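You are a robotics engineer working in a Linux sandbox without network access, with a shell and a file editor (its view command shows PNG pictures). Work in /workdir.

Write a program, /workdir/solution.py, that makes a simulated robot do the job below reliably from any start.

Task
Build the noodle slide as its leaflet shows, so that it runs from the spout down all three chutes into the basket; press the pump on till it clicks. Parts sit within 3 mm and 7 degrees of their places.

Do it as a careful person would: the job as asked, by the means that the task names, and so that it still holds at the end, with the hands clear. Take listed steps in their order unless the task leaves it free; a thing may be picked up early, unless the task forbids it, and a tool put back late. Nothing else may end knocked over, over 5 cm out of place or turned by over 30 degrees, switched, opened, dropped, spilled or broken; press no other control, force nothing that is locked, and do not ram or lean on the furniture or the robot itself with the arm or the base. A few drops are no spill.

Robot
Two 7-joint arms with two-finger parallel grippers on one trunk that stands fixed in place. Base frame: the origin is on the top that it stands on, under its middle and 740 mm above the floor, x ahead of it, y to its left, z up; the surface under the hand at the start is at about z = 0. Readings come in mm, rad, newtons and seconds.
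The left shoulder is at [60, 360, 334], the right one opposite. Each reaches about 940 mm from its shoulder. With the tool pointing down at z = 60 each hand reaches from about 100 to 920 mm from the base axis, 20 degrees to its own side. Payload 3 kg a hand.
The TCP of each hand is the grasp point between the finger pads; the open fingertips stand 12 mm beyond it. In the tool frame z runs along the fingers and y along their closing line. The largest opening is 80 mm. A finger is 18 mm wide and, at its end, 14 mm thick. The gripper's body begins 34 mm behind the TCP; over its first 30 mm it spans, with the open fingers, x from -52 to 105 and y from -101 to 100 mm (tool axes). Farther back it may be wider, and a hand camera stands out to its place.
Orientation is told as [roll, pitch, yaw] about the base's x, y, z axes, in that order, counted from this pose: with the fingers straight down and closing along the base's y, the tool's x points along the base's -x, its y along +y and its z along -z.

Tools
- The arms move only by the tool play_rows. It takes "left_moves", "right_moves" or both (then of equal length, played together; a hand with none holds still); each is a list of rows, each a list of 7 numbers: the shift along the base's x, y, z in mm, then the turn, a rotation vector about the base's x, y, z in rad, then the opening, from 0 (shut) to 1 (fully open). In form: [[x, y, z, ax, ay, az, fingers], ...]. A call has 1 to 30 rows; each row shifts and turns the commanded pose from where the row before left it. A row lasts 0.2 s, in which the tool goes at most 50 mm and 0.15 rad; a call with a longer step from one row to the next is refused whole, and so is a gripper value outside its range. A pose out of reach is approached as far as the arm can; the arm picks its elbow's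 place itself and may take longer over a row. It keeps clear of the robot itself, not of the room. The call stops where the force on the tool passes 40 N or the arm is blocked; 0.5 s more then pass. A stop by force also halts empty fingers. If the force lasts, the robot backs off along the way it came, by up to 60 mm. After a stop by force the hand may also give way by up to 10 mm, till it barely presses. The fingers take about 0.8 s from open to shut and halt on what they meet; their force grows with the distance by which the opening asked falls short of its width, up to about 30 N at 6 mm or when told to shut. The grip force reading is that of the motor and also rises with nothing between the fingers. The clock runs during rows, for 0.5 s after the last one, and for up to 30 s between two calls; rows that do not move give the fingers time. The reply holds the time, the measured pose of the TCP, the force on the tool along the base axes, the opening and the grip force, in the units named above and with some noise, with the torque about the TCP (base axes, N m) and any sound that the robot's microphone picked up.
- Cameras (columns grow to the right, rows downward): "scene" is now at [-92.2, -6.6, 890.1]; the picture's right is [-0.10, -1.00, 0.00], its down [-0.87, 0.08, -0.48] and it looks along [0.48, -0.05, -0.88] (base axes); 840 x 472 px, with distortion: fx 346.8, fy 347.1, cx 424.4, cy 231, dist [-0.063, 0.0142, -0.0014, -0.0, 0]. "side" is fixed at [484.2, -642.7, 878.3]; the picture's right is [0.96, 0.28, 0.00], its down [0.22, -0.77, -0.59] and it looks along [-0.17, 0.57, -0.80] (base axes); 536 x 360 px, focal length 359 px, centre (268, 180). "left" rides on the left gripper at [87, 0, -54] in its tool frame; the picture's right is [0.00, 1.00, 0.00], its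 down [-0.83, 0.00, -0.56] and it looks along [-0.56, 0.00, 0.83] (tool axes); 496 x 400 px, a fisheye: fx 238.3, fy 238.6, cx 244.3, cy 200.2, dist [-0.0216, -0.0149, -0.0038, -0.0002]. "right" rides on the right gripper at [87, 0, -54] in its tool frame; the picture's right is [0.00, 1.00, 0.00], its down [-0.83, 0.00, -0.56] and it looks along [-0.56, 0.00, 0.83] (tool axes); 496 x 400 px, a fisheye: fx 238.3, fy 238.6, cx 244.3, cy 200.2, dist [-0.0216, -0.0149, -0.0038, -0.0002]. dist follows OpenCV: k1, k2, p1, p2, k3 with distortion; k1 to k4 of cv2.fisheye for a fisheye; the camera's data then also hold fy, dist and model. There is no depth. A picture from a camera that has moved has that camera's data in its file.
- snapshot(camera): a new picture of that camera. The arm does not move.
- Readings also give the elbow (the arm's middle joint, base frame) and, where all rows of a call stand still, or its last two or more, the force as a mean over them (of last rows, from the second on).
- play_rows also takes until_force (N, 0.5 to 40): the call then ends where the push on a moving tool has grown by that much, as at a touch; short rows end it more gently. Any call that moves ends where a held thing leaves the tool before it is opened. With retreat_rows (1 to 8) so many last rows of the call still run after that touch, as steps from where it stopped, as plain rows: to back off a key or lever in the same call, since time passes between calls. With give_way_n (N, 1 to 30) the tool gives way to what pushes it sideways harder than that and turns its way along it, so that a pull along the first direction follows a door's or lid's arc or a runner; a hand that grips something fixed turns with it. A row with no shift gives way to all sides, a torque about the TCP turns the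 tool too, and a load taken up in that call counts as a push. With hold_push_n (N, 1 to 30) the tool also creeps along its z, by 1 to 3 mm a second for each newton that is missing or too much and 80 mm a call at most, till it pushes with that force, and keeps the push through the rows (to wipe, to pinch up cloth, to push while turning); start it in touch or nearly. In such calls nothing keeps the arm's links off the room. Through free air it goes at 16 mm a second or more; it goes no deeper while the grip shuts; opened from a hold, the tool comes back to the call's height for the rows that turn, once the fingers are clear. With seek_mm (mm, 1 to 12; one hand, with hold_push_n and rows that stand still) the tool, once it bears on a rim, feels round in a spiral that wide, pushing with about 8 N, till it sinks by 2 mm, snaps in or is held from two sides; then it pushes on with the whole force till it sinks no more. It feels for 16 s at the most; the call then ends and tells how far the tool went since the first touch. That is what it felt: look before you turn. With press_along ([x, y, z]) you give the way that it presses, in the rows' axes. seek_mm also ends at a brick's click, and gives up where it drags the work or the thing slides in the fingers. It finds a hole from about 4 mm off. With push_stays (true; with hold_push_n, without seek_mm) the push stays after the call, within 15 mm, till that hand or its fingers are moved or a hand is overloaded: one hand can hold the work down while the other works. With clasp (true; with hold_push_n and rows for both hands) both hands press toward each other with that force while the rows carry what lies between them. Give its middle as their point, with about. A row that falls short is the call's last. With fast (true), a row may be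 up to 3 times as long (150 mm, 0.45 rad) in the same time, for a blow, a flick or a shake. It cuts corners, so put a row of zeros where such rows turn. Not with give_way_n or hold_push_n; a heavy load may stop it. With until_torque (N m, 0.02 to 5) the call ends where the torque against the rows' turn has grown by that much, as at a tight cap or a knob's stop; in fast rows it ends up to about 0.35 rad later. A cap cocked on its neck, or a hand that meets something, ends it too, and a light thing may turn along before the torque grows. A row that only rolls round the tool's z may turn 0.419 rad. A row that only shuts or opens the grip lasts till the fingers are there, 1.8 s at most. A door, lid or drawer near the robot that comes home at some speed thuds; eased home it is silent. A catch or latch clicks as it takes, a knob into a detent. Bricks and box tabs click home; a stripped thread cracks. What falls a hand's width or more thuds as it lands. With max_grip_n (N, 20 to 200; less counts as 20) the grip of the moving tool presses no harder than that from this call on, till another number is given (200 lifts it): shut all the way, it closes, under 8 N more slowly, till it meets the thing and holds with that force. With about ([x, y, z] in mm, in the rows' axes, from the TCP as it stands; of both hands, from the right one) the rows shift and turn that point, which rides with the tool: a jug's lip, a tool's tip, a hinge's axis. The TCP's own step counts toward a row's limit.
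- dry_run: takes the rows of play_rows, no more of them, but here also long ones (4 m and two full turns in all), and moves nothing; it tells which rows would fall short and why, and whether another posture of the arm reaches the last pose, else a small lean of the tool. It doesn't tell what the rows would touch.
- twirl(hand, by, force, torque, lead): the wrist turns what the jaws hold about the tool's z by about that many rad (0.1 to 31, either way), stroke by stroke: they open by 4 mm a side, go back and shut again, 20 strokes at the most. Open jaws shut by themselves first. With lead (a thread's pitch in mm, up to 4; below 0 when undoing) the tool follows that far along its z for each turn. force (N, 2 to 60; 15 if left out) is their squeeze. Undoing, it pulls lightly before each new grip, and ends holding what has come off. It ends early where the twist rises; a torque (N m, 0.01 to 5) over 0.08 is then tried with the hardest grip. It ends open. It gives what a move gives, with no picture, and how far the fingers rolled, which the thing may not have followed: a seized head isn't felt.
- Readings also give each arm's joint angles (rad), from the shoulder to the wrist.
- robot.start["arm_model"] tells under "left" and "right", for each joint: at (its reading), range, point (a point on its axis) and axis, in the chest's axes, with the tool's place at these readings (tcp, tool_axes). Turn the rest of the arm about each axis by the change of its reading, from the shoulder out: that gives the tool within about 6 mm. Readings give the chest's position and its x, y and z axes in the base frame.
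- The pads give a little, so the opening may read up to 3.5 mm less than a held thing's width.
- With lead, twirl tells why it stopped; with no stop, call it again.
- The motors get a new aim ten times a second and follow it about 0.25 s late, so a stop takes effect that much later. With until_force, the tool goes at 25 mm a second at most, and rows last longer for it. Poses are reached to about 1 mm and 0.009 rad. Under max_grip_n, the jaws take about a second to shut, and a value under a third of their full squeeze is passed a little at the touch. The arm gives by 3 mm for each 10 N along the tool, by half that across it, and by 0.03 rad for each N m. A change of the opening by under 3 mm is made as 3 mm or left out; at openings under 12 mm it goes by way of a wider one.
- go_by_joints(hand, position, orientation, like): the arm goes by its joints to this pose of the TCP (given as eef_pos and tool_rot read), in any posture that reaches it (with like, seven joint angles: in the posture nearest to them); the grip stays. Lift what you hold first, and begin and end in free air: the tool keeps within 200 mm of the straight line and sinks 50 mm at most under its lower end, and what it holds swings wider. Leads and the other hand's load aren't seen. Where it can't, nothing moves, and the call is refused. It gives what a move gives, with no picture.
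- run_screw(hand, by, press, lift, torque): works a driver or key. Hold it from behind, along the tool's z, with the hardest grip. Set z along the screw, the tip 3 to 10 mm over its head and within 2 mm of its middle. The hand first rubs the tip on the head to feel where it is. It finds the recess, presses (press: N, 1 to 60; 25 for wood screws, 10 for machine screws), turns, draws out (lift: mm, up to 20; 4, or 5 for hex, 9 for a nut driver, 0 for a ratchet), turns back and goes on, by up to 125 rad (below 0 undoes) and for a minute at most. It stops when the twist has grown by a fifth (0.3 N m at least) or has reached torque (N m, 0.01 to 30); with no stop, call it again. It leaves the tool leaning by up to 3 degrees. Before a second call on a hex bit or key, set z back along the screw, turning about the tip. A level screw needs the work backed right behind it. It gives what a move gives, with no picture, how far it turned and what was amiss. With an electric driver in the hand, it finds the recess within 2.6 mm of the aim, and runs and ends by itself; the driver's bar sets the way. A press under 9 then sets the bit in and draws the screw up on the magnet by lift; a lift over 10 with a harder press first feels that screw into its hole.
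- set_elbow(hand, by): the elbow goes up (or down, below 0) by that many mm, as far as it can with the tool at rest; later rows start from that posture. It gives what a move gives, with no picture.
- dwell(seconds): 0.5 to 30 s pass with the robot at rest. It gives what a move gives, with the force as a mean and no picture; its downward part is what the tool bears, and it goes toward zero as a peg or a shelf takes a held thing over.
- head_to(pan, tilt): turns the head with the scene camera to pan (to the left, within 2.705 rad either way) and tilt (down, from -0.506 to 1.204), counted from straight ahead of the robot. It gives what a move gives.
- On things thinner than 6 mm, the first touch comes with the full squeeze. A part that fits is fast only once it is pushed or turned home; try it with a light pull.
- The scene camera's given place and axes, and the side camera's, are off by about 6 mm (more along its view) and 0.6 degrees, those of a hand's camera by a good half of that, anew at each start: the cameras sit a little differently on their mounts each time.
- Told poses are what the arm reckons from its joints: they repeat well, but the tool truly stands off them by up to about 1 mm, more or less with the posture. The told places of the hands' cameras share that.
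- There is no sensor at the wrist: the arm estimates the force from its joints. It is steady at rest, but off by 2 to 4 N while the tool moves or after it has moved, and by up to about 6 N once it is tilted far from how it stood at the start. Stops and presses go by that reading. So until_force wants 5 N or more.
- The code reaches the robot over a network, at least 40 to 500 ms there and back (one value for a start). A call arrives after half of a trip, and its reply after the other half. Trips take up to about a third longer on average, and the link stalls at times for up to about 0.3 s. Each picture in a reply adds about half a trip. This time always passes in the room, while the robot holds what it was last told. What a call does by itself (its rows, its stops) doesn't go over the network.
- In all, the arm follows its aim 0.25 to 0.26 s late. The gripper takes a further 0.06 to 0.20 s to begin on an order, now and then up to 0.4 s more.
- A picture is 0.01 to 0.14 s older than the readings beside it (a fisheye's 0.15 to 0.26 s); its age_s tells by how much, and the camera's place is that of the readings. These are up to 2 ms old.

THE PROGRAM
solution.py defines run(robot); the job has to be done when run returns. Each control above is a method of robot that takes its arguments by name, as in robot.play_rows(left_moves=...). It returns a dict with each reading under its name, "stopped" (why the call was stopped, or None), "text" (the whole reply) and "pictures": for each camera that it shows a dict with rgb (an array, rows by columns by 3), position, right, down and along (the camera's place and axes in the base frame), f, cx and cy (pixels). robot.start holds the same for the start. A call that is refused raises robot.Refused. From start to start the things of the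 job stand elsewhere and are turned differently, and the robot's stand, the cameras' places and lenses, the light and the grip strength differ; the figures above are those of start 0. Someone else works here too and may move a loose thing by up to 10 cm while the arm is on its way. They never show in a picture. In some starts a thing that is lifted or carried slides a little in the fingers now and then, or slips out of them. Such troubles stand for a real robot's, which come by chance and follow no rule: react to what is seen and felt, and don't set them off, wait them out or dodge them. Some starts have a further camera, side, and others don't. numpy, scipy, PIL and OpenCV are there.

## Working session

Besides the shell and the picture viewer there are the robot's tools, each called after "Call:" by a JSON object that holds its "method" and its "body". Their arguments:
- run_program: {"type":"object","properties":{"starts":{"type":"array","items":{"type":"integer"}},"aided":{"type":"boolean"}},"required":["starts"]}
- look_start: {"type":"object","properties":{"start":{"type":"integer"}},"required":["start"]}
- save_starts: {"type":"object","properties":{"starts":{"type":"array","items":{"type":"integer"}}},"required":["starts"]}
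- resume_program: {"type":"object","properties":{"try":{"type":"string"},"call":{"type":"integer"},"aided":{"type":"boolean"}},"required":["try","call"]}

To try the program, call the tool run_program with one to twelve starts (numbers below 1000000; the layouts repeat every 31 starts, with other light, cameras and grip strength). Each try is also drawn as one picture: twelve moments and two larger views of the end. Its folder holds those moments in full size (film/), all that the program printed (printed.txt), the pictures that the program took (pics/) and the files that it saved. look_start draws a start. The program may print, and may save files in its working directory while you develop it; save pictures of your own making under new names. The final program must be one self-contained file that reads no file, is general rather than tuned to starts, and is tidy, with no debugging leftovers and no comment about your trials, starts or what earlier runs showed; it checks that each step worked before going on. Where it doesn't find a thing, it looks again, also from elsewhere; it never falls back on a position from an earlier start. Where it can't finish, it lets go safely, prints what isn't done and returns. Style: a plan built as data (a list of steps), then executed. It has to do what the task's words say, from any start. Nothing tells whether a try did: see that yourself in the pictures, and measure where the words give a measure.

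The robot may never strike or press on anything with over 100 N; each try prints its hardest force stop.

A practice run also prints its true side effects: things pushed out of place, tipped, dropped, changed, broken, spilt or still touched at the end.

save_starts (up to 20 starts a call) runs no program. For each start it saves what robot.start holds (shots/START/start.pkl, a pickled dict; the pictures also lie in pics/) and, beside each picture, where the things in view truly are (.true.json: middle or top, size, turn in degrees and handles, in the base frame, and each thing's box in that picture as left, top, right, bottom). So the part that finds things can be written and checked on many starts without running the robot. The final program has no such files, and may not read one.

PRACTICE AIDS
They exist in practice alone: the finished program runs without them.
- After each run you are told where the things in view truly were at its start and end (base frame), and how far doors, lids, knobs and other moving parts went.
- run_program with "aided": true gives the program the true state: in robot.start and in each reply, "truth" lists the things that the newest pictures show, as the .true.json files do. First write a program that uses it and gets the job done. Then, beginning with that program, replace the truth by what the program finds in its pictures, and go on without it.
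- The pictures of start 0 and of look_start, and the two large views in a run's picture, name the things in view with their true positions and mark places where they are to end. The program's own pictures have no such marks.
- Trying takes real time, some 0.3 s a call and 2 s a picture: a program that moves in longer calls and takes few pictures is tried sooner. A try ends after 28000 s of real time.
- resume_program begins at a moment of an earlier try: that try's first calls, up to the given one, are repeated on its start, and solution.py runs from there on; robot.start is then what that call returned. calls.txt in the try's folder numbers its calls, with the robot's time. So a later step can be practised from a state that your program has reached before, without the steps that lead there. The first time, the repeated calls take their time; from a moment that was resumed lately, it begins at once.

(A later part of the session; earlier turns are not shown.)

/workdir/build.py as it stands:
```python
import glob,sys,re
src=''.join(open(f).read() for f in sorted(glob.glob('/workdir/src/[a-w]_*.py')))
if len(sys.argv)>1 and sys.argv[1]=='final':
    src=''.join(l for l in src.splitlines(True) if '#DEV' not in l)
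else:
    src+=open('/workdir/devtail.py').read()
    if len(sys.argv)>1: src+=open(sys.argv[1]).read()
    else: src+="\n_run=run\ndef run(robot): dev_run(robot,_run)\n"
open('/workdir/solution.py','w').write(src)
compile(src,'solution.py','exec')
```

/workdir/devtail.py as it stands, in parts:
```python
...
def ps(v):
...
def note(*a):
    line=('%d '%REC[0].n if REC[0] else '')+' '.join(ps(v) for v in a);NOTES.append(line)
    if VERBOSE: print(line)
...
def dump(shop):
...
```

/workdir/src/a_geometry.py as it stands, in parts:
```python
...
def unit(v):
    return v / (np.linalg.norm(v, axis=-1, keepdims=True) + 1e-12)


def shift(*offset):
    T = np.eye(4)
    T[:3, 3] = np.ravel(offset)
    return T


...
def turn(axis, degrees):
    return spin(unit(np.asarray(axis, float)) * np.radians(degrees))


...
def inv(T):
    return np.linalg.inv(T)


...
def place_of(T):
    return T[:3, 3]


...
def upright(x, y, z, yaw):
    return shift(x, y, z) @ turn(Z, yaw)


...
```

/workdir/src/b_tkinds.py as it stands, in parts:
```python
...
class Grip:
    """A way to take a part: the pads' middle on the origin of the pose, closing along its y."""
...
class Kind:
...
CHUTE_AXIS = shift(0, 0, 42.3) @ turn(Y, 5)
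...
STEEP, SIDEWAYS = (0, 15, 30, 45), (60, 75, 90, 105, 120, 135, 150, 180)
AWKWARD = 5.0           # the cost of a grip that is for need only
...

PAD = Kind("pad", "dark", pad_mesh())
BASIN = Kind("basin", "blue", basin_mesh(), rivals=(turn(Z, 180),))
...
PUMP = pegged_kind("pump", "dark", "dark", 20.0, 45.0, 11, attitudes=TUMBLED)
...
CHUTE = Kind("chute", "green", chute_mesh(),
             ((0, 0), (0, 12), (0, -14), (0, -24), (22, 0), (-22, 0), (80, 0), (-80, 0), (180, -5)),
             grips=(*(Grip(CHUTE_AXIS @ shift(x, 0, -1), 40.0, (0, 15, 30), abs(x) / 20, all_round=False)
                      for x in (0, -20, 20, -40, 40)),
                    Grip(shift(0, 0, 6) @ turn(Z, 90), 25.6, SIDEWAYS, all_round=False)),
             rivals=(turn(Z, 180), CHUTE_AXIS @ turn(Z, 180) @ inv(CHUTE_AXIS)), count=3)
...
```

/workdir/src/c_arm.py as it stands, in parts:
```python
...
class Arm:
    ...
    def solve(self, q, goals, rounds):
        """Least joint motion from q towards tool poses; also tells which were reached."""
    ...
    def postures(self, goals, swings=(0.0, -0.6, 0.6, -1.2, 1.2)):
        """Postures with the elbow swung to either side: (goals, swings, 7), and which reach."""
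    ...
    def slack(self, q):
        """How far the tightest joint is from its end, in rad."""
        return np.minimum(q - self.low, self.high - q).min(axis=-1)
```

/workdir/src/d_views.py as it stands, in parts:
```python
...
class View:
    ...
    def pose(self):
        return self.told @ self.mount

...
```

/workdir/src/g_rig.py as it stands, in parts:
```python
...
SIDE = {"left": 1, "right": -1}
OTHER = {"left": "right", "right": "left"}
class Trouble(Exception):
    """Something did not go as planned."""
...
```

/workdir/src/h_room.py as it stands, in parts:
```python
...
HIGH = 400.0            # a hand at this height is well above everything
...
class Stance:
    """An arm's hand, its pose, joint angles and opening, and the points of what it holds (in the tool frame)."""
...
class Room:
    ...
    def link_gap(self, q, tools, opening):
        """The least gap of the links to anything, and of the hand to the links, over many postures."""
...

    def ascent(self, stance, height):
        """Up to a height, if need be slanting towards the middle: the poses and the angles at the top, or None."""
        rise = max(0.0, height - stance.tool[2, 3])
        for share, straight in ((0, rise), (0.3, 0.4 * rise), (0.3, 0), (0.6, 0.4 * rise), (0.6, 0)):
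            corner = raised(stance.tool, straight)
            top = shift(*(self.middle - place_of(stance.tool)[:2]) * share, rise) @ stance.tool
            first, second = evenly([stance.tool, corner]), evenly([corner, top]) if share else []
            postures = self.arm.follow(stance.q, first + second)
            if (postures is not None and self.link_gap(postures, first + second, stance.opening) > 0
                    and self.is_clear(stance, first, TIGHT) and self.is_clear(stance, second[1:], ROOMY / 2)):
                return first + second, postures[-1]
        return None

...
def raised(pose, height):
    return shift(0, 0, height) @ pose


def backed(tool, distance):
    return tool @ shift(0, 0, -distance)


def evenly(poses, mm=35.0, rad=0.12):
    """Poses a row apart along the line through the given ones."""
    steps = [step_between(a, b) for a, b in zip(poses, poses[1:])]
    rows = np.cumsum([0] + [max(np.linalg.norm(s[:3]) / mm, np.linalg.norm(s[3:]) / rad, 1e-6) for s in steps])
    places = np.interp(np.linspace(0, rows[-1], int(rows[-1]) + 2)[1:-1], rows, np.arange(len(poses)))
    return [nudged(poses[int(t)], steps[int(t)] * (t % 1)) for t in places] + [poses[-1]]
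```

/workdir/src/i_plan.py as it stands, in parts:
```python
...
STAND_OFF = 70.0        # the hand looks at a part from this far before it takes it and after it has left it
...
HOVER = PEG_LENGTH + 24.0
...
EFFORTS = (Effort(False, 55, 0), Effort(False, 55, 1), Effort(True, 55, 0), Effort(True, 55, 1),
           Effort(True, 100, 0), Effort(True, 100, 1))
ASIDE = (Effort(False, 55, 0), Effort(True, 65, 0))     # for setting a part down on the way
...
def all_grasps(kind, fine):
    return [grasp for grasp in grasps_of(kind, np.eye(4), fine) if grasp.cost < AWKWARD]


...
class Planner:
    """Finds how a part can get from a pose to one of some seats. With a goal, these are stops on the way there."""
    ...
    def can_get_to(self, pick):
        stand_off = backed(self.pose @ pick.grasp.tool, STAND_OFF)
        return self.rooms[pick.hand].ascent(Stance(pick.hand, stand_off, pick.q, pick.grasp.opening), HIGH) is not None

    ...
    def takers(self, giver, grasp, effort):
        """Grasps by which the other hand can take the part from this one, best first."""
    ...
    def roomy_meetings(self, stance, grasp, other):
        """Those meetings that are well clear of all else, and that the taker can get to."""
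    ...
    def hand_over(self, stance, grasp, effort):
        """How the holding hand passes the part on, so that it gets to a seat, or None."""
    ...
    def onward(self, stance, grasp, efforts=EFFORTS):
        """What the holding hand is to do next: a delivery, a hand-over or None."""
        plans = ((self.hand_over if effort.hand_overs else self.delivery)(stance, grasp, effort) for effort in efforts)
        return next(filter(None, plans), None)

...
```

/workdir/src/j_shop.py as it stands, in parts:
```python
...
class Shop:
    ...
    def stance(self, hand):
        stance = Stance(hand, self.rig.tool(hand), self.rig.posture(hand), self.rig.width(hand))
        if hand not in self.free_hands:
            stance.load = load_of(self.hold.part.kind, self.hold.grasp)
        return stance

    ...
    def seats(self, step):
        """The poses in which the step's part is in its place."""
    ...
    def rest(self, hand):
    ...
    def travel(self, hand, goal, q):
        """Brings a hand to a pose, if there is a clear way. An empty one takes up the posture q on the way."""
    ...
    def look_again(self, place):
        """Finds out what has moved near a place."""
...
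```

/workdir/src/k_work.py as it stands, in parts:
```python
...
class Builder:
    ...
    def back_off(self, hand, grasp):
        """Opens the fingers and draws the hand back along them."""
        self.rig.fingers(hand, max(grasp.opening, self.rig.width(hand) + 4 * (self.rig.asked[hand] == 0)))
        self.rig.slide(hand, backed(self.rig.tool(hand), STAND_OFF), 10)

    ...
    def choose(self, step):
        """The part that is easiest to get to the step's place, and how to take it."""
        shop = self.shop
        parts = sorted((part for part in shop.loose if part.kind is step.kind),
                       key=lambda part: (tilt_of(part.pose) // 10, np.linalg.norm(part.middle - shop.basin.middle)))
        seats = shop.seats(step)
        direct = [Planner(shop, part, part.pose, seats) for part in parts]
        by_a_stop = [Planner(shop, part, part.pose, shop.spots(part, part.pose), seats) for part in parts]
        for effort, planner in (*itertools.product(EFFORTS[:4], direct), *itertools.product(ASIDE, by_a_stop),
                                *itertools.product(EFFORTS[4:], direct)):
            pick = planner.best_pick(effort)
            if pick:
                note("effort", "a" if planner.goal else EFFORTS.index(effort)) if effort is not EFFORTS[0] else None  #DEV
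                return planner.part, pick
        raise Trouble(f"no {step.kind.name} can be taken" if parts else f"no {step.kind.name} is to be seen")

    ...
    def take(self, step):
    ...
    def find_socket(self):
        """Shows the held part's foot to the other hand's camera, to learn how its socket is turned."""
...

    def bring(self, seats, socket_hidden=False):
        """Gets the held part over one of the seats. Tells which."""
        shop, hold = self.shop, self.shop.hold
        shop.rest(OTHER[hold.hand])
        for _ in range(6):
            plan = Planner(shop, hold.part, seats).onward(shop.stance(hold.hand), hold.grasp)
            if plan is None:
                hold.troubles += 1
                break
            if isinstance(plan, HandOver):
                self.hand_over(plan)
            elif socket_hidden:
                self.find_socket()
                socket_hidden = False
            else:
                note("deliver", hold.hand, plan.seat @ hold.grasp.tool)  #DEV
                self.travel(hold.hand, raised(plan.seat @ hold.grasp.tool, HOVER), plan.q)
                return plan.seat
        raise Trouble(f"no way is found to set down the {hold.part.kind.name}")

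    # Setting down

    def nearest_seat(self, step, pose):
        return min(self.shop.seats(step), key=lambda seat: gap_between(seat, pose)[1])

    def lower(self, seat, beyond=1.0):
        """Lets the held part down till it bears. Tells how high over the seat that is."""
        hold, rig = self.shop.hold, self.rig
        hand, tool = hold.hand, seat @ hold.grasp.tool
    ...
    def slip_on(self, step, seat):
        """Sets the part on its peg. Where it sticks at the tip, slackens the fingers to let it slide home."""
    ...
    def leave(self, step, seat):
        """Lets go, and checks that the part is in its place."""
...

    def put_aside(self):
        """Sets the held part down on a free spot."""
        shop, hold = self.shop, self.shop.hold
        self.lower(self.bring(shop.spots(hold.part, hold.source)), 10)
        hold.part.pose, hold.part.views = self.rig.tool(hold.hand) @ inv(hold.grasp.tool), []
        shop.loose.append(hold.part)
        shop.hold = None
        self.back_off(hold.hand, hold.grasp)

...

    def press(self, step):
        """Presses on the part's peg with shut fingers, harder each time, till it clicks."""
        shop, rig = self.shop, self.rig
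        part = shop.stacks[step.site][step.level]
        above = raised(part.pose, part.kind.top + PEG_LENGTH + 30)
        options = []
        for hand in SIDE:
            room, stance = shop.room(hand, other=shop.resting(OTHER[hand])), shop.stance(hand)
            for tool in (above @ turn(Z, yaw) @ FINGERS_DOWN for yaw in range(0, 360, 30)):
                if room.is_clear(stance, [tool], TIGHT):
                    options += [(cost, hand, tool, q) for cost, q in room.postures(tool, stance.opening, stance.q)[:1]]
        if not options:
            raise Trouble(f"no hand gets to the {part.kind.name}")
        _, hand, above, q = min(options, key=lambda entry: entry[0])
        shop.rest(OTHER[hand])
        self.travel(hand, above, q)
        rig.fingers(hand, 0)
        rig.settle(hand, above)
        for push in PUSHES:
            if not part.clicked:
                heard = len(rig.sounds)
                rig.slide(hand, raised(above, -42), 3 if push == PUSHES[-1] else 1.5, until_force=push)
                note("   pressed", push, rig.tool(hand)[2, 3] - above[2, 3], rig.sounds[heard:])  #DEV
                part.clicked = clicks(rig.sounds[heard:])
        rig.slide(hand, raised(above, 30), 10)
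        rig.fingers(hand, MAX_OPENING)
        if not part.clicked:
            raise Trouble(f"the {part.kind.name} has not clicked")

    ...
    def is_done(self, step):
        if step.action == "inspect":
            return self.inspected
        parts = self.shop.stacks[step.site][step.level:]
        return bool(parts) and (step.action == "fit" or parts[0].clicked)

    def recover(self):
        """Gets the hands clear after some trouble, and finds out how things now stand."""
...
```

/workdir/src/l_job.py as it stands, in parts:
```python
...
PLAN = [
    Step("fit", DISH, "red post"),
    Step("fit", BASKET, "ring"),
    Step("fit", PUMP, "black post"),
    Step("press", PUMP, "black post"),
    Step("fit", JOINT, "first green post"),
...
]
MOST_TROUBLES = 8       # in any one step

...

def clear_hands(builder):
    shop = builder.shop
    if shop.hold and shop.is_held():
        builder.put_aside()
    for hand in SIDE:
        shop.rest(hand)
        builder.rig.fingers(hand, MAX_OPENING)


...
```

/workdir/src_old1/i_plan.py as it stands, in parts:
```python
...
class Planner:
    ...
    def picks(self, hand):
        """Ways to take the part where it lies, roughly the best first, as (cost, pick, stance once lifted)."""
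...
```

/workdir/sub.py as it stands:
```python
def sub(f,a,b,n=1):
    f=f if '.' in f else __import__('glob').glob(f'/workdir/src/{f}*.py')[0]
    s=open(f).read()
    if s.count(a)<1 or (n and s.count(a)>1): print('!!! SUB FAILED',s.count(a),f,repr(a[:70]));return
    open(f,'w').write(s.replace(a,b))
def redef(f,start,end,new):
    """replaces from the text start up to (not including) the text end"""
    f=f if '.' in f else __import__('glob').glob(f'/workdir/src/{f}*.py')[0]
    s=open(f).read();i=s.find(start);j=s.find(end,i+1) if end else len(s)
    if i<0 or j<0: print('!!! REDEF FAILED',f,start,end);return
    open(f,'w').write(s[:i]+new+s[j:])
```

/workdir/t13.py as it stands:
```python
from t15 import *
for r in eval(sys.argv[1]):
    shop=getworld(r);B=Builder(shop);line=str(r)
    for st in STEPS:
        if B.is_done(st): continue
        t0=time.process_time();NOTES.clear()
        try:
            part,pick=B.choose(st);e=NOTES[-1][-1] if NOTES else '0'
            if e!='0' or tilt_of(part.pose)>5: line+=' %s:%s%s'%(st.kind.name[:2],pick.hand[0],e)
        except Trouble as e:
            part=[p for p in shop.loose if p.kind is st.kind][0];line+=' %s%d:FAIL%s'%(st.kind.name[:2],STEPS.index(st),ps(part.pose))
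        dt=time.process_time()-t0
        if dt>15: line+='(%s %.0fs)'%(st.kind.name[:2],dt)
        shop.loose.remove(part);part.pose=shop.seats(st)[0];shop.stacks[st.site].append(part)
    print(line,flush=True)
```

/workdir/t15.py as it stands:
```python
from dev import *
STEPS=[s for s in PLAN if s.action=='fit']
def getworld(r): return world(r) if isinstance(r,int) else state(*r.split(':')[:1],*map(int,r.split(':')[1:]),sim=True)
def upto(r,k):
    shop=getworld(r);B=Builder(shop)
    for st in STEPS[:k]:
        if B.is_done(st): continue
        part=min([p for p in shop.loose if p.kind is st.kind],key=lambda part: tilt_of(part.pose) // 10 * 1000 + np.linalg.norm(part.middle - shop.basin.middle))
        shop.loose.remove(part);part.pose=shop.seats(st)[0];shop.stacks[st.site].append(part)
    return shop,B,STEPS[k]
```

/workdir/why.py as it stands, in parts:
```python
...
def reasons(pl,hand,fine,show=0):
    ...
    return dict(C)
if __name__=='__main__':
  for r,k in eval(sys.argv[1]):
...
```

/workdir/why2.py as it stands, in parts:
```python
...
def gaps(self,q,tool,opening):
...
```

```bash
cd /workdir && export OMP_NUM_THREADS=1 OPENBLAS_NUM_THREADS=1 && cat > why3.py <<'E'
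from why import *
def whyascent(room,stance,height):
    rise=max(0.0,height-stance.tool[2,3]);out=[]
    for share,straight in ((0,rise),(0.3,0.4*rise),(0.3,0),(0.6,0.4*rise),(0.6,0)):
        corner=raised(stance.tool,straight);top=shift(*(room.middle-place_of(stance.tool)[:2])*share,rise)@stance.tool
        P=evenly([stance.tool,corner])+(evenly([corner,top]) if share else []);q=stance.q;why='clear?'
        for p in P:
            (q,),(ok,)=room.arm.solve(q,p,5)
            if not ok or room.arm.slack(q)<.03: why='z%.0f j%d'%(p[2,3],1+np.minimum(q-room.arm.low,room.arm.high-q).argmin()) if room.arm.slack(q)<.03 else 'z%.0f reach'%p[2,3];break
            if room.link_gap(q,[p],stance.opening)<=0: why='z%.0f '%p[2,3]+min(gaps(room,q,p,stance.opening).replace(' ','_').replace('_cl',' cl').replace('_fl',' fl').replace('_bn',' bn').replace('_fa',' fa').replace('_ow',' ow').replace('_ha',' ha').split(),key=lambda s:float(s.split('_')[1].split('(')[0]));break
        out.append(why)
    return out
def whyseat(pl,hand,grasp):
    room,o,out=pl.rooms[hand],grasp.opening,[]
    for seat in pl.seats:
        tool=seat@grasp.tool;going=[backed(tool,d) for d in (25,50,STAND_OFF)]
        G=[room.hand_gap(t,o) for t in (tool,raised(tool,20),raised(tool,HOVER),*going)]
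        if min(G)<3: out.append('gap');continue
        (Q,),(ok,)=room.arm.postures(tool)
        if not ok.any(): out.append('noIK');continue
        if not room.postures(tool,o): q=max(Q[ok],key=lambda q:min(room.arm.slack(q)*100-6,room.link_gap(q,[tool],o)));out.append('links slack %.2f '%room.arm.slack(q)+gaps(room,q,tool,o));continue
        out.append('ok' if pl.seatings(hand,grasp,180) else 'follow')
    return out
if __name__=='__main__':
    shop,B,st=upto(5,11);part=[p for p in shop.loose if p.kind is CHUTE][0];pl=Planner(shop,part,part.pose,shop.seats(st));print(ps(pl.seats[0]))
    for hand in SIDE:
        for g in all_grasps(CHUTE,False):
            if g.lean<40 and abs(g.tool[0,3])<25: print(hand,ps(pl.seats[0]@g.tool),whyseat(pl,hand,g))
    shop,B,st=upto(30,2);part=[p for p in shop.loose if p.kind is PUMP][0];pl=Planner(shop,part,part.pose,shop.seats(st))
    for p in pl.picks('right',False)[:6]:
        T=backed(part.pose@p.grasp.tool,STAND_OFF);print(ps(T),p.q,whyascent(pl.rooms['right'],Stance('right',T,p.q,p.grasp.opening),HIGH))
E
python why3.py | cut -c1-220
```

```text
(392.2 96.3 162.2 y-84.8 t0.0)
left (392.1 97.2 205.4 y-84.8 t25.0) ['ok']
left (392.1 97.2 205.4 y95.2 t25.0) ['ok']
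left (392.1 96.7 205.5 y-84.8 t10.0) ['ok']
left (392.1 96.7 205.5 y95.2 t10.0) ['ok']
left (392.2 96.2 205.5 y-84.8 t5.0) ['ok']
left (392.2 96.2 205.5 y95.2 t5.0) ['ok']
left (392.2 95.7 205.4 y-84.8 t20.0) ['ok']
left (392.2 95.7 205.4 y95.2 t20.0) ['ok']
left (392.3 95.2 205.2 y-84.8 t35.0) ['ok']
left (392.3 95.2 205.2 y95.2 t35.0) ['ok']
left (390.3 117.1 207.1 y-84.8 t25.0) ['ok']
left (390.3 117.1 207.1 y95.2 t25.0) ['ok']
left (390.3 116.6 207.3 y-84.8 t10.0) ['ok']
left (390.3 116.6 207.3 y95.2 t10.0) ['ok']
left (390.4 116.1 207.3 y-84.8 t5.0) ['ok']
left (390.4 116.1 207.3 y95.2 t5.0) ['ok']
left (390.4 115.5 207.2 y-84.8 t20.0) ['ok']
left (390.4 115.5 207.2 y95.2 t20.0) ['ok']
left (390.5 115.1 206.9 y-84.8 t35.0) ['ok']
left (390.5 115.1 206.9 y95.2 t35.0) ['ok']
left (393.9 77.4 203.6 y-84.8 t25.0) ['ok']
left (393.9 77.4 203.6 y95.2 t25.0) ['ok']
left (394.0 76.9 203.8 y-84.8 t10.0) ['ok']
left (394.0 76.9 203.8 y95.2 t10.0) ['ok']
left (394.0 76.4 203.8 y-84.8 t5.0) ['ok']
left (394.0 76.4 203.8 y95.2 t5.0) ['ok']
left (394.1 75.9 203.7 y-84.8 t20.0) ['ok']
left (394.1 75.9 203.7 y95.2 t20.0) ['ok']
left (394.1 75.4 203.4 y-84.8 t35.0) ['ok']
left (394.1 75.4 203.4 y95.2 t35.0) ['ok']
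right (392.1 97.2 205.4 y-84.8 t25.0) ['ok']
right (392.1 97.2 205.4 y95.2 t25.0) ['ok']
right (392.1 96.7 205.5 y-84.8 t10.0) ['ok']
right (392.1 96.7 205.5 y95.2 t10.0) ['ok']
right (392.2 96.2 205.5 y-84.8 t5.0) ['ok']
right (392.2 96.2 205.5 y95.2 t5.0) ['ok']
right (392.2 95.7 205.4 y-84.8 t20.0) ['ok']
right (392.2 95.7 205.4 y95.2 t20.0) ['ok']
right (392.3 95.2 205.2 y-84.8 t35.0) ['ok']
right (392.3 95.2 205.2 y95.2 t35.0) ['ok']
right (390.3 117.1 207.1 y-84.8 t25.0) ['ok']
right (390.3 117.1 207.1 y95.2 t25.0) ['ok']
right (390.3 116.6 207.3 y-84.8 t10.0) ['ok']
right (390.3 116.6 207.3 y95.2 t10.0) ['ok']
right (390.4 116.1 207.3 y-84.8 t5.0) ['ok']
right (390.4 116.1 207.3 y95.2 t5.0) ['ok']
right (390.4 115.5 207.2 y-84.8 t20.0) ['ok']
right (390.4 115.5 207.2 y95.2 t20.0) ['ok']
right (390.5 115.1 206.9 y-84.8 t35.0) ['ok']
right (390.5 115.1 206.9 y95.2 t35.0) ['ok']
right (393.9 77.4 203.6 y-84.8 t25.0) ['ok']
right (393.9 77.4 203.6 y95.2 t25.0) ['ok']
right (394.0 76.9 203.8 y-84.8 t10.0) ['ok']
right (394.0 76.9 203.8 y95.2 t10.0) ['ok']
right (394.0 76.4 203.8 y-84.8 t5.0) ['ok']
right (394.0 76.4 203.8 y95.2 t5.0) ['ok']
right (394.1 75.9 203.7 y-84.8 t20.0) ['ok']
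right (394.1 75.9 203.7 y95.2 t20.0) ['ok']
right (394.1 75.4 203.4 y-84.8 t35.0) ['ok']
right (394.1 75.4 203.4 y95.2 t35.0) ['ok']
(362.6 -412.8 90.7 y37.9 t29.8) [-0.35 -0.06  0.19  2.93  1.81  0.4  -2.58] ['z159 j4', 'z153 j4', 'z153 j4', 'z153 j4', 'z147 j4']
(362.6 -412.8 90.7 y-142.1 t29.8) [-0.31 -0.06  0.15  2.93  1.81  0.39  0.56] ['z159 j4', 'z153 j4', 'z153 j4', 'z153 j4', 'z147 j4']
(357.4 -416.8 98.0 y37.9 t14.8) [ 0.54 -0.12 -0.59  3.    1.15  0.11 -1.85] ['z132 j4', 'z128 j4', 'z128 j4', 'z128 j4', 'z125 j4']
(357.4 -416.8 98.0 y-142.1 t14.8) [-0.57 -0.11  0.56  2.97  1.32  0.22  1.18] ['z132 j4', 'z128 j4', 'z128 j4', 'z128 j4', 'z125 j4']
(343.6 -427.5 90.8 y37.9 t29.8) [-0.3  -0.1   0.07  2.97  1.75  0.41 -2.59] ['z125 j4', 'z122 j4', 'z122 j4', 'z122 j4', 'z119 j4']
(343.6 -427.5 90.8 y-142.1 t29.8) [-0.3  -0.1   0.07  2.97  1.75  0.41  0.55] ['z125 j4', 'z122 j4', 'z122 j4', 'z122 j4', 'z119 j4']
```

```bash
cd /workdir && export OMP_NUM_THREADS=1 OPENBLAS_NUM_THREADS=1 && cat > t41.py <<'E'
from why3 import *
shop,B,st=upto(5,11);part=[p for p in shop.loose if p.kind is CHUTE][0];part.pose=upright(228.8,397.2,8.2,-109.7);pl=Planner(shop,part,part.pose,shop.seats(st))
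for hand in SIDE: print(hand,reasons(pl,hand,True,6))
E
python t41.py | cut -c1-220
```

```text
     (229.0 397.8 51.4 y-109.7 t17.5) lean 17 [ 0.2   0.49 -0.91  2.89 -1.94 -0.58 -0.7 ] slack 0.00 cloud 120(l4@[290. 536.  41.]) floor 128 bnd 117 far 528(l2-f2) own -11(b1) handfar 630(b8) 
     (228.9 397.6 51.5 y-109.7 t10.0) lean 10 [-0.5   0.26 -0.11  2.84 -2.55 -0.23  0.03] slack 0.20 cloud 140(l4@[327. 517.  44.]) floor 132 bnd 168 far 555(l2-f2) own -18(b1) handfar 619(b8) 
     (228.9 397.6 51.5 y70.3 t10.0) lean 10 [ 1.64 -0.59 -1.76  3.    1.79 -0.43 -0.7 ] slack 0.03 cloud 145(l6@[290. 532.  41.]) floor 132 bnd 86 far 501(l4-f1) own -18(b1) handfar 561(b8) 
     (228.9 397.4 51.5 y-109.7 t2.5) lean 2 [-0.27  0.12 -0.44  3.04 -2.   -0.08 -0.62] slack 0.00 cloud inf(l2@[ 472. -299.    8.]) floor 134 bnd 167 far 529(l2-f2) own -25(b1) handfar 592(b8) 
     (228.9 397.4 51.5 y70.3 t2.5) lean 2 [ 2.33 -0.14 -2.17  3.04  2.   -0.08 -0.62] slack 0.00 cloud inf(l2@[ 472. -299.    8.]) floor 134 bnd 240 far 477(l4-f1) own -25(b1) handfar 553(b8) 
     (228.8 397.1 51.5 y-109.7 t5.0) lean 5 [-0.21  0.06 -0.35  3.04 -2.21  0.04 -0.26] slack 0.00 cloud inf(l2@[ 472. -299.    8.]) floor 134 bnd 210 far 520(l2-f2) own -33(b2) handfar 560(b8) 
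left {'noIK': 7, 'links': 78, 'self': 4, 'follow': 1, 'floor': 4}
     (228.9 397.4 51.5 y-109.7 t2.5) lean 2 [ 0.94  1.37  0.9   0.88 -0.94  1.27 -2.73] slack 0.36 cloud 58(l2@[ 53. -14. 390.]) floor 134 bnd 273 far -43(l4-f0) own 517(b10) handfar -25(b1) 
     (228.9 397.4 51.5 y70.3 t2.5) lean 2 [ 0.94  1.37  0.9   0.88 -0.94  1.27  0.41] slack 0.36 cloud 58(l2@[ 53. -14. 390.]) floor 134 bnd 273 far -43(l4-f0) own 497(b10) handfar -25(b1) 
     (228.8 397.1 51.5 y-109.7 t5.0) lean 5 [ 0.84  1.3   0.9   1.11 -1.02  1.06 -2.63] slack 0.43 cloud 90(l2@[ 53. -14. 420.]) floor 134 bnd 299 far -28(l4-f0) own 498(b10) handfar -33(b2) 
     (228.8 397.1 51.5 y70.3 t5.0) lean 5 [ 0.84  1.3   0.9   1.12 -1.02  1.06  0.52] slack 0.43 cloud 90(l2@[ 53. -14. 420.]) floor 134 bnd 299 far -28(l4-f0) own 498(b10) handfar -37(b3) 
     (228.7 396.9 51.5 y-109.7 t12.5) lean 12 [ 1.04  1.05  0.42  1.31 -0.6   0.68 -2.7 ] slack 0.68 cloud 37(l2@[ 48. -28. 450.]) floor 131 bnd 316 far -27(l4-f0) own 477(b10) handfar -44(b2) 
     (228.7 396.9 51.5 y70.3 t12.5) lean 12 [ 1.04  1.05  0.42  1.31 -0.6   0.68  0.44] slack 0.68 cloud 37(l2@[ 48. -28. 450.]) floor 131 bnd 316 far -27(l4-f0) own 477(b10) handfar -49(b3) 
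right {'noIK': 24, 'links': 62, 'self': 4, 'floor': 4}
```

```bash
cd /workdir && export OMP_NUM_THREADS=1 OPENBLAS_NUM_THREADS=1 && python - <<'E'
from sub import *
sub('b_tkinds','''PAD = Kind("pad"''','''def chute_grips():
    """Across the trough, by the foot, or by one wall at an angle below its rim."""
    grips = [Grip(CHUTE_AXIS @ shift(x, 0, -1), 40.0, (0, 15, 30), abs(x) / 20, False) for x in range(-60, 61, 20)]
    grips.append(Grip(shift(0, 0, 6) @ turn(Z, 90), 25.6, SIDEWAYS, all_round=False))
    for x, side, angle in itertools.product((0, -25, 25, -50, 50), (0, 180), (20, 30)):
        inner, rim = 16.9 * np.cos(np.radians(angle)), 16.9 * np.sin(np.radians(angle))
        wall = shift(x, 0, 0) @ turn(Z, side) @ turn(X, -angle) @ shift(0, (20 + inner) / 2, 10 - rim)
        grips.append(Grip(CHUTE_AXIS @ wall, 20 - inner, (0, 15), AWKWARD + abs(x) / 20, False))
    return grips


PAD = Kind("pad"''')
redef('b_tkinds','''             grips=(*(Grip(CHUTE_AXIS''','''PARTS =''','''             chute_grips(), (turn(Z, 180), CHUTE_AXIS @ turn(Z, 180) @ inv(CHUTE_AXIS)), count=3)
''')
redef('h_room','''    def ascent(self''','''            first, second = evenly(''','''    def ascent(self, stance, height):
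        """Up to a height, if need be slanting inwards or off the shoulder: the poses and the angles at the top, or None."""
        rise, here = max(0.0, height - stance.tool[2, 3]), place_of(stance.tool)[:2]
        inwards, outwards = self.middle - here, unit(here - self.arm.shoulder[:2])
        slants = itertools.product((0.3 * inwards, 70 * outwards, 0.6 * inwards, 140 * outwards), (0.4 * rise, 0))
        for aside, straight in ((np.zeros(2), rise), *slants):
            corner, top = raised(stance.tool, straight), shift(*aside, rise) @ stance.tool
''')
sub('h_room','evenly([corner, top]) if share else []','evenly([corner, top]) if aside.any() else []')
E
(python t13.py "[0,3,21,23,24]" > tmp/p1.txt 2>&1 &  python t13.py "[30,6,9,14,18,5,11]" > tmp/p2.txt 2>&1; wait; cat tmp/p1.txt tmp/p2.txt)
```

```text
0 pu:r1 jo:ra(jo 34s) jo:l3 ch:l1
3 pu:l3 jo:r1 jo:r3 sp:l3
21 di:r1 pu:l1 jo:r3 jo:l3 ch:r1
23 pu:l1 jo:l1 jo:l1 jo:r3 ch:l1
24 pu:l3 jo:l1 jo:r1 jo:l3 jo:la jo:l1
30 pu:ra(pu 15s) jo:l1
6 di:l1 pu:l1 jo:r1 jo:l1 jo:l1 jo:r1 sp:l0
9 ba:r0 pu:l1 jo:l1 jo:l3 jo:r3
14 pu:l1 jo:r1 ch:l0
18 pu:l1 jo:l1 jo:r3
5 pu:r1 ch:r2
11 ba:r0 pu:l1
```

```bash
cd /workdir && export OMP_NUM_THREADS=1 OPENBLAS_NUM_THREADS=1 && cat > t41.py <<'E'
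from why3 import *
shop,B,st=upto(30,2);part=[p for p in shop.loose if p.kind is PUMP][0];pl=Planner(shop,part,part.pose,shop.seats(st))
for fine in (False,True):
  P=sorted((p for h in SIDE for p in pl.picks(h,fine)),key=lambda p:p.cost);P=[p for p in P if pl.can_get_to(p)];print(len(P))
  for p in P[:40:3]:
    e=EFFORTS[3 if fine else 1];T=pl.takers(p.hand,p.grasp,e)
    print(p.hand,'%.1f z%.0f lean%.0f'%(p.cost,p.grasp.tool[2,3],p.grasp.lean),'takers',len(T),[len(list(itertools.islice(pl.roomy_meetings(p.lifted,p.grasp,o),5))) for o in T[:3]],bool(pl.hand_over(p.lifted,p.grasp,e)))
E
python t41.py | cut -c1-220
```

```text
5
right 3.7 z12 lean60 takers 0 [] False
right 7.4 z37 lean75 takers 0 [] False
70
right 3.7 z12 lean60 takers 0 [] False
right 4.0 z12 lean60 takers 0 [] False
right 5.1 z36 lean75 takers 0 [] False
right 5.4 z36 lean67 takers 0 [] False
right 6.3 z30 lean90 takers 0 [] False
right 6.7 z30 lean90 takers 0 [] False
right 7.1 z36 lean75 takers 0 [] False
right 7.4 z23 lean67 takers 0 [] False
right 7.5 z23 lean67 takers 0 [] False
right 7.7 z14 lean67 takers 0 [] False
right 7.8 z42 lean67 takers 0 [] False
right 8.1 z24 lean60 takers 0 [] False
right 8.4 z42 lean60 takers 0 [] False
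right 8.7 z30 lean90 takers 0 [] False
```

```bash
cd /workdir && export OMP_NUM_THREADS=1 OPENBLAS_NUM_THREADS=1 && python - <<'E'
from sub import *
sub('k_work','''        for effort, planner in (*itertools.product(EFFORTS[:4], direct), *itertools.product(ASIDE, by_a_stop),
                                *itertools.product(EFFORTS[4:], direct)):
''','''        for effort, planner in (*itertools.product(EFFORTS, direct), *itertools.product(ASIDE, by_a_stop)):
''')
redef('k_work','''    def bring(self''','''    # Setting down''','''    def bring(self, seats, efforts=EFFORTS, goal=(), socket_hidden=False):
        """Gets the held part over one of the seats. Tells which, or None if it finds no way."""
        shop, hold = self.shop, self.shop.hold
        shop.rest(OTHER[hold.hand])
        for _ in range(5):
            planner = Planner(shop, hold.part, hold.part.pose, seats, goal)
            plan = planner.onward(shop.stance(hold.hand), hold.grasp, efforts)
            if plan is None:
                break
            if isinstance(plan, HandOver):
                self.hand_over(plan)
            elif socket_hidden:
                self.find_socket()
                socket_hidden = False
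            else:
                note("deliver", hold.hand, plan.seat @ hold.grasp.tool)  #DEV
                self.travel(hold.hand, raised(plan.seat @ hold.grasp.tool, HOVER), plan.q)
                return plan.seat
        return None

''')
redef('k_work','''    def put_aside(self''','''    def press(self''','''    def put_aside(self, goal=()):
        """Sets the held part down on a free spot, if possible one from where it can be got to the goal."""
        shop, hold = self.shop, self.shop.hold
        spots = shop.spots(hold.part, hold.source)
        spot = self.bring(spots, ASIDE, goal)
        if spot is None:
            spot = self.bring([*spots, hold.source])
        if spot is None:
            raise Trouble(f"no way is found to set down the {hold.part.kind.name}")
        note("aside", spot)  #DEV
        self.lower(spot, 12)
        shop.hold = None
        self.back_off(hold.hand, hold.grasp)
        shop.look_again(place_of(spot))

    # The kinds of step

    def fit(self, step):
        shop, self.inspected = self.shop, False
        if shop.hold and (shop.hold.troubles > 2 or shop.hold.part.kind is not step.kind):
            self.put_aside()
        if not shop.hold:
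            self.take(step)
        seat = self.bring(shop.seats(step), socket_hidden=step.kind.keyed and not step.kind.top)
        if seat is None:
            self.put_aside(shop.seats(step))
        else:
            self.leave(step, self.slip_on(step, seat))

''')
redef('l_job','MOST_TROUBLES = 8','def clear_hands','''MOST_TRIES = 9          # of any one step


def carry_out(builder):
    """Does the first step that is not done, for as long as there is one. Returns the steps that are left."""
    tries, troubled = collections.Counter(), False
    while (left := [step for step in PLAN if not builder.is_done(step)]) and tries[left[0]] < 2 * MOST_TRIES:
        tries[left[0]] += 1
        try:
            if troubled:
                builder.recover()
            else:
                dump(builder.shop)  #DEV
                note("STEP", left[0], left[0].level)  #DEV
                getattr(builder, left[0].action)(left[0])
            troubled = False
        except Trouble as trouble:
            print(f"{left[0]}: {trouble}")
            note("TROUBLE", trouble)  #DEV
            troubled = True
    return left


''')
sub('l_job','MOST_TRIES = 9          # of any one step','MOST_TRIES = 14         # at any one step, recoveries included')
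sub('l_job','2 * MOST_TRIES','MOST_TRIES')
E
python build.py; (python t13.py "[0,24]" > tmp/p1.txt 2>&1 &  python t13.py "[30,5]" > tmp/p2.txt 2>&1; wait; cat tmp/p1.txt tmp/p2.txt)
```

```text
0 pu:r1 jo:r4(jo 18s) jo:l3 ch:l1
24 pu:l3 jo:l1 jo:r1 jo:l3 jo:r5(jo 17s) jo:l1
30 pu:r4 jo:l1
5 pu:r1 ch:r2
```

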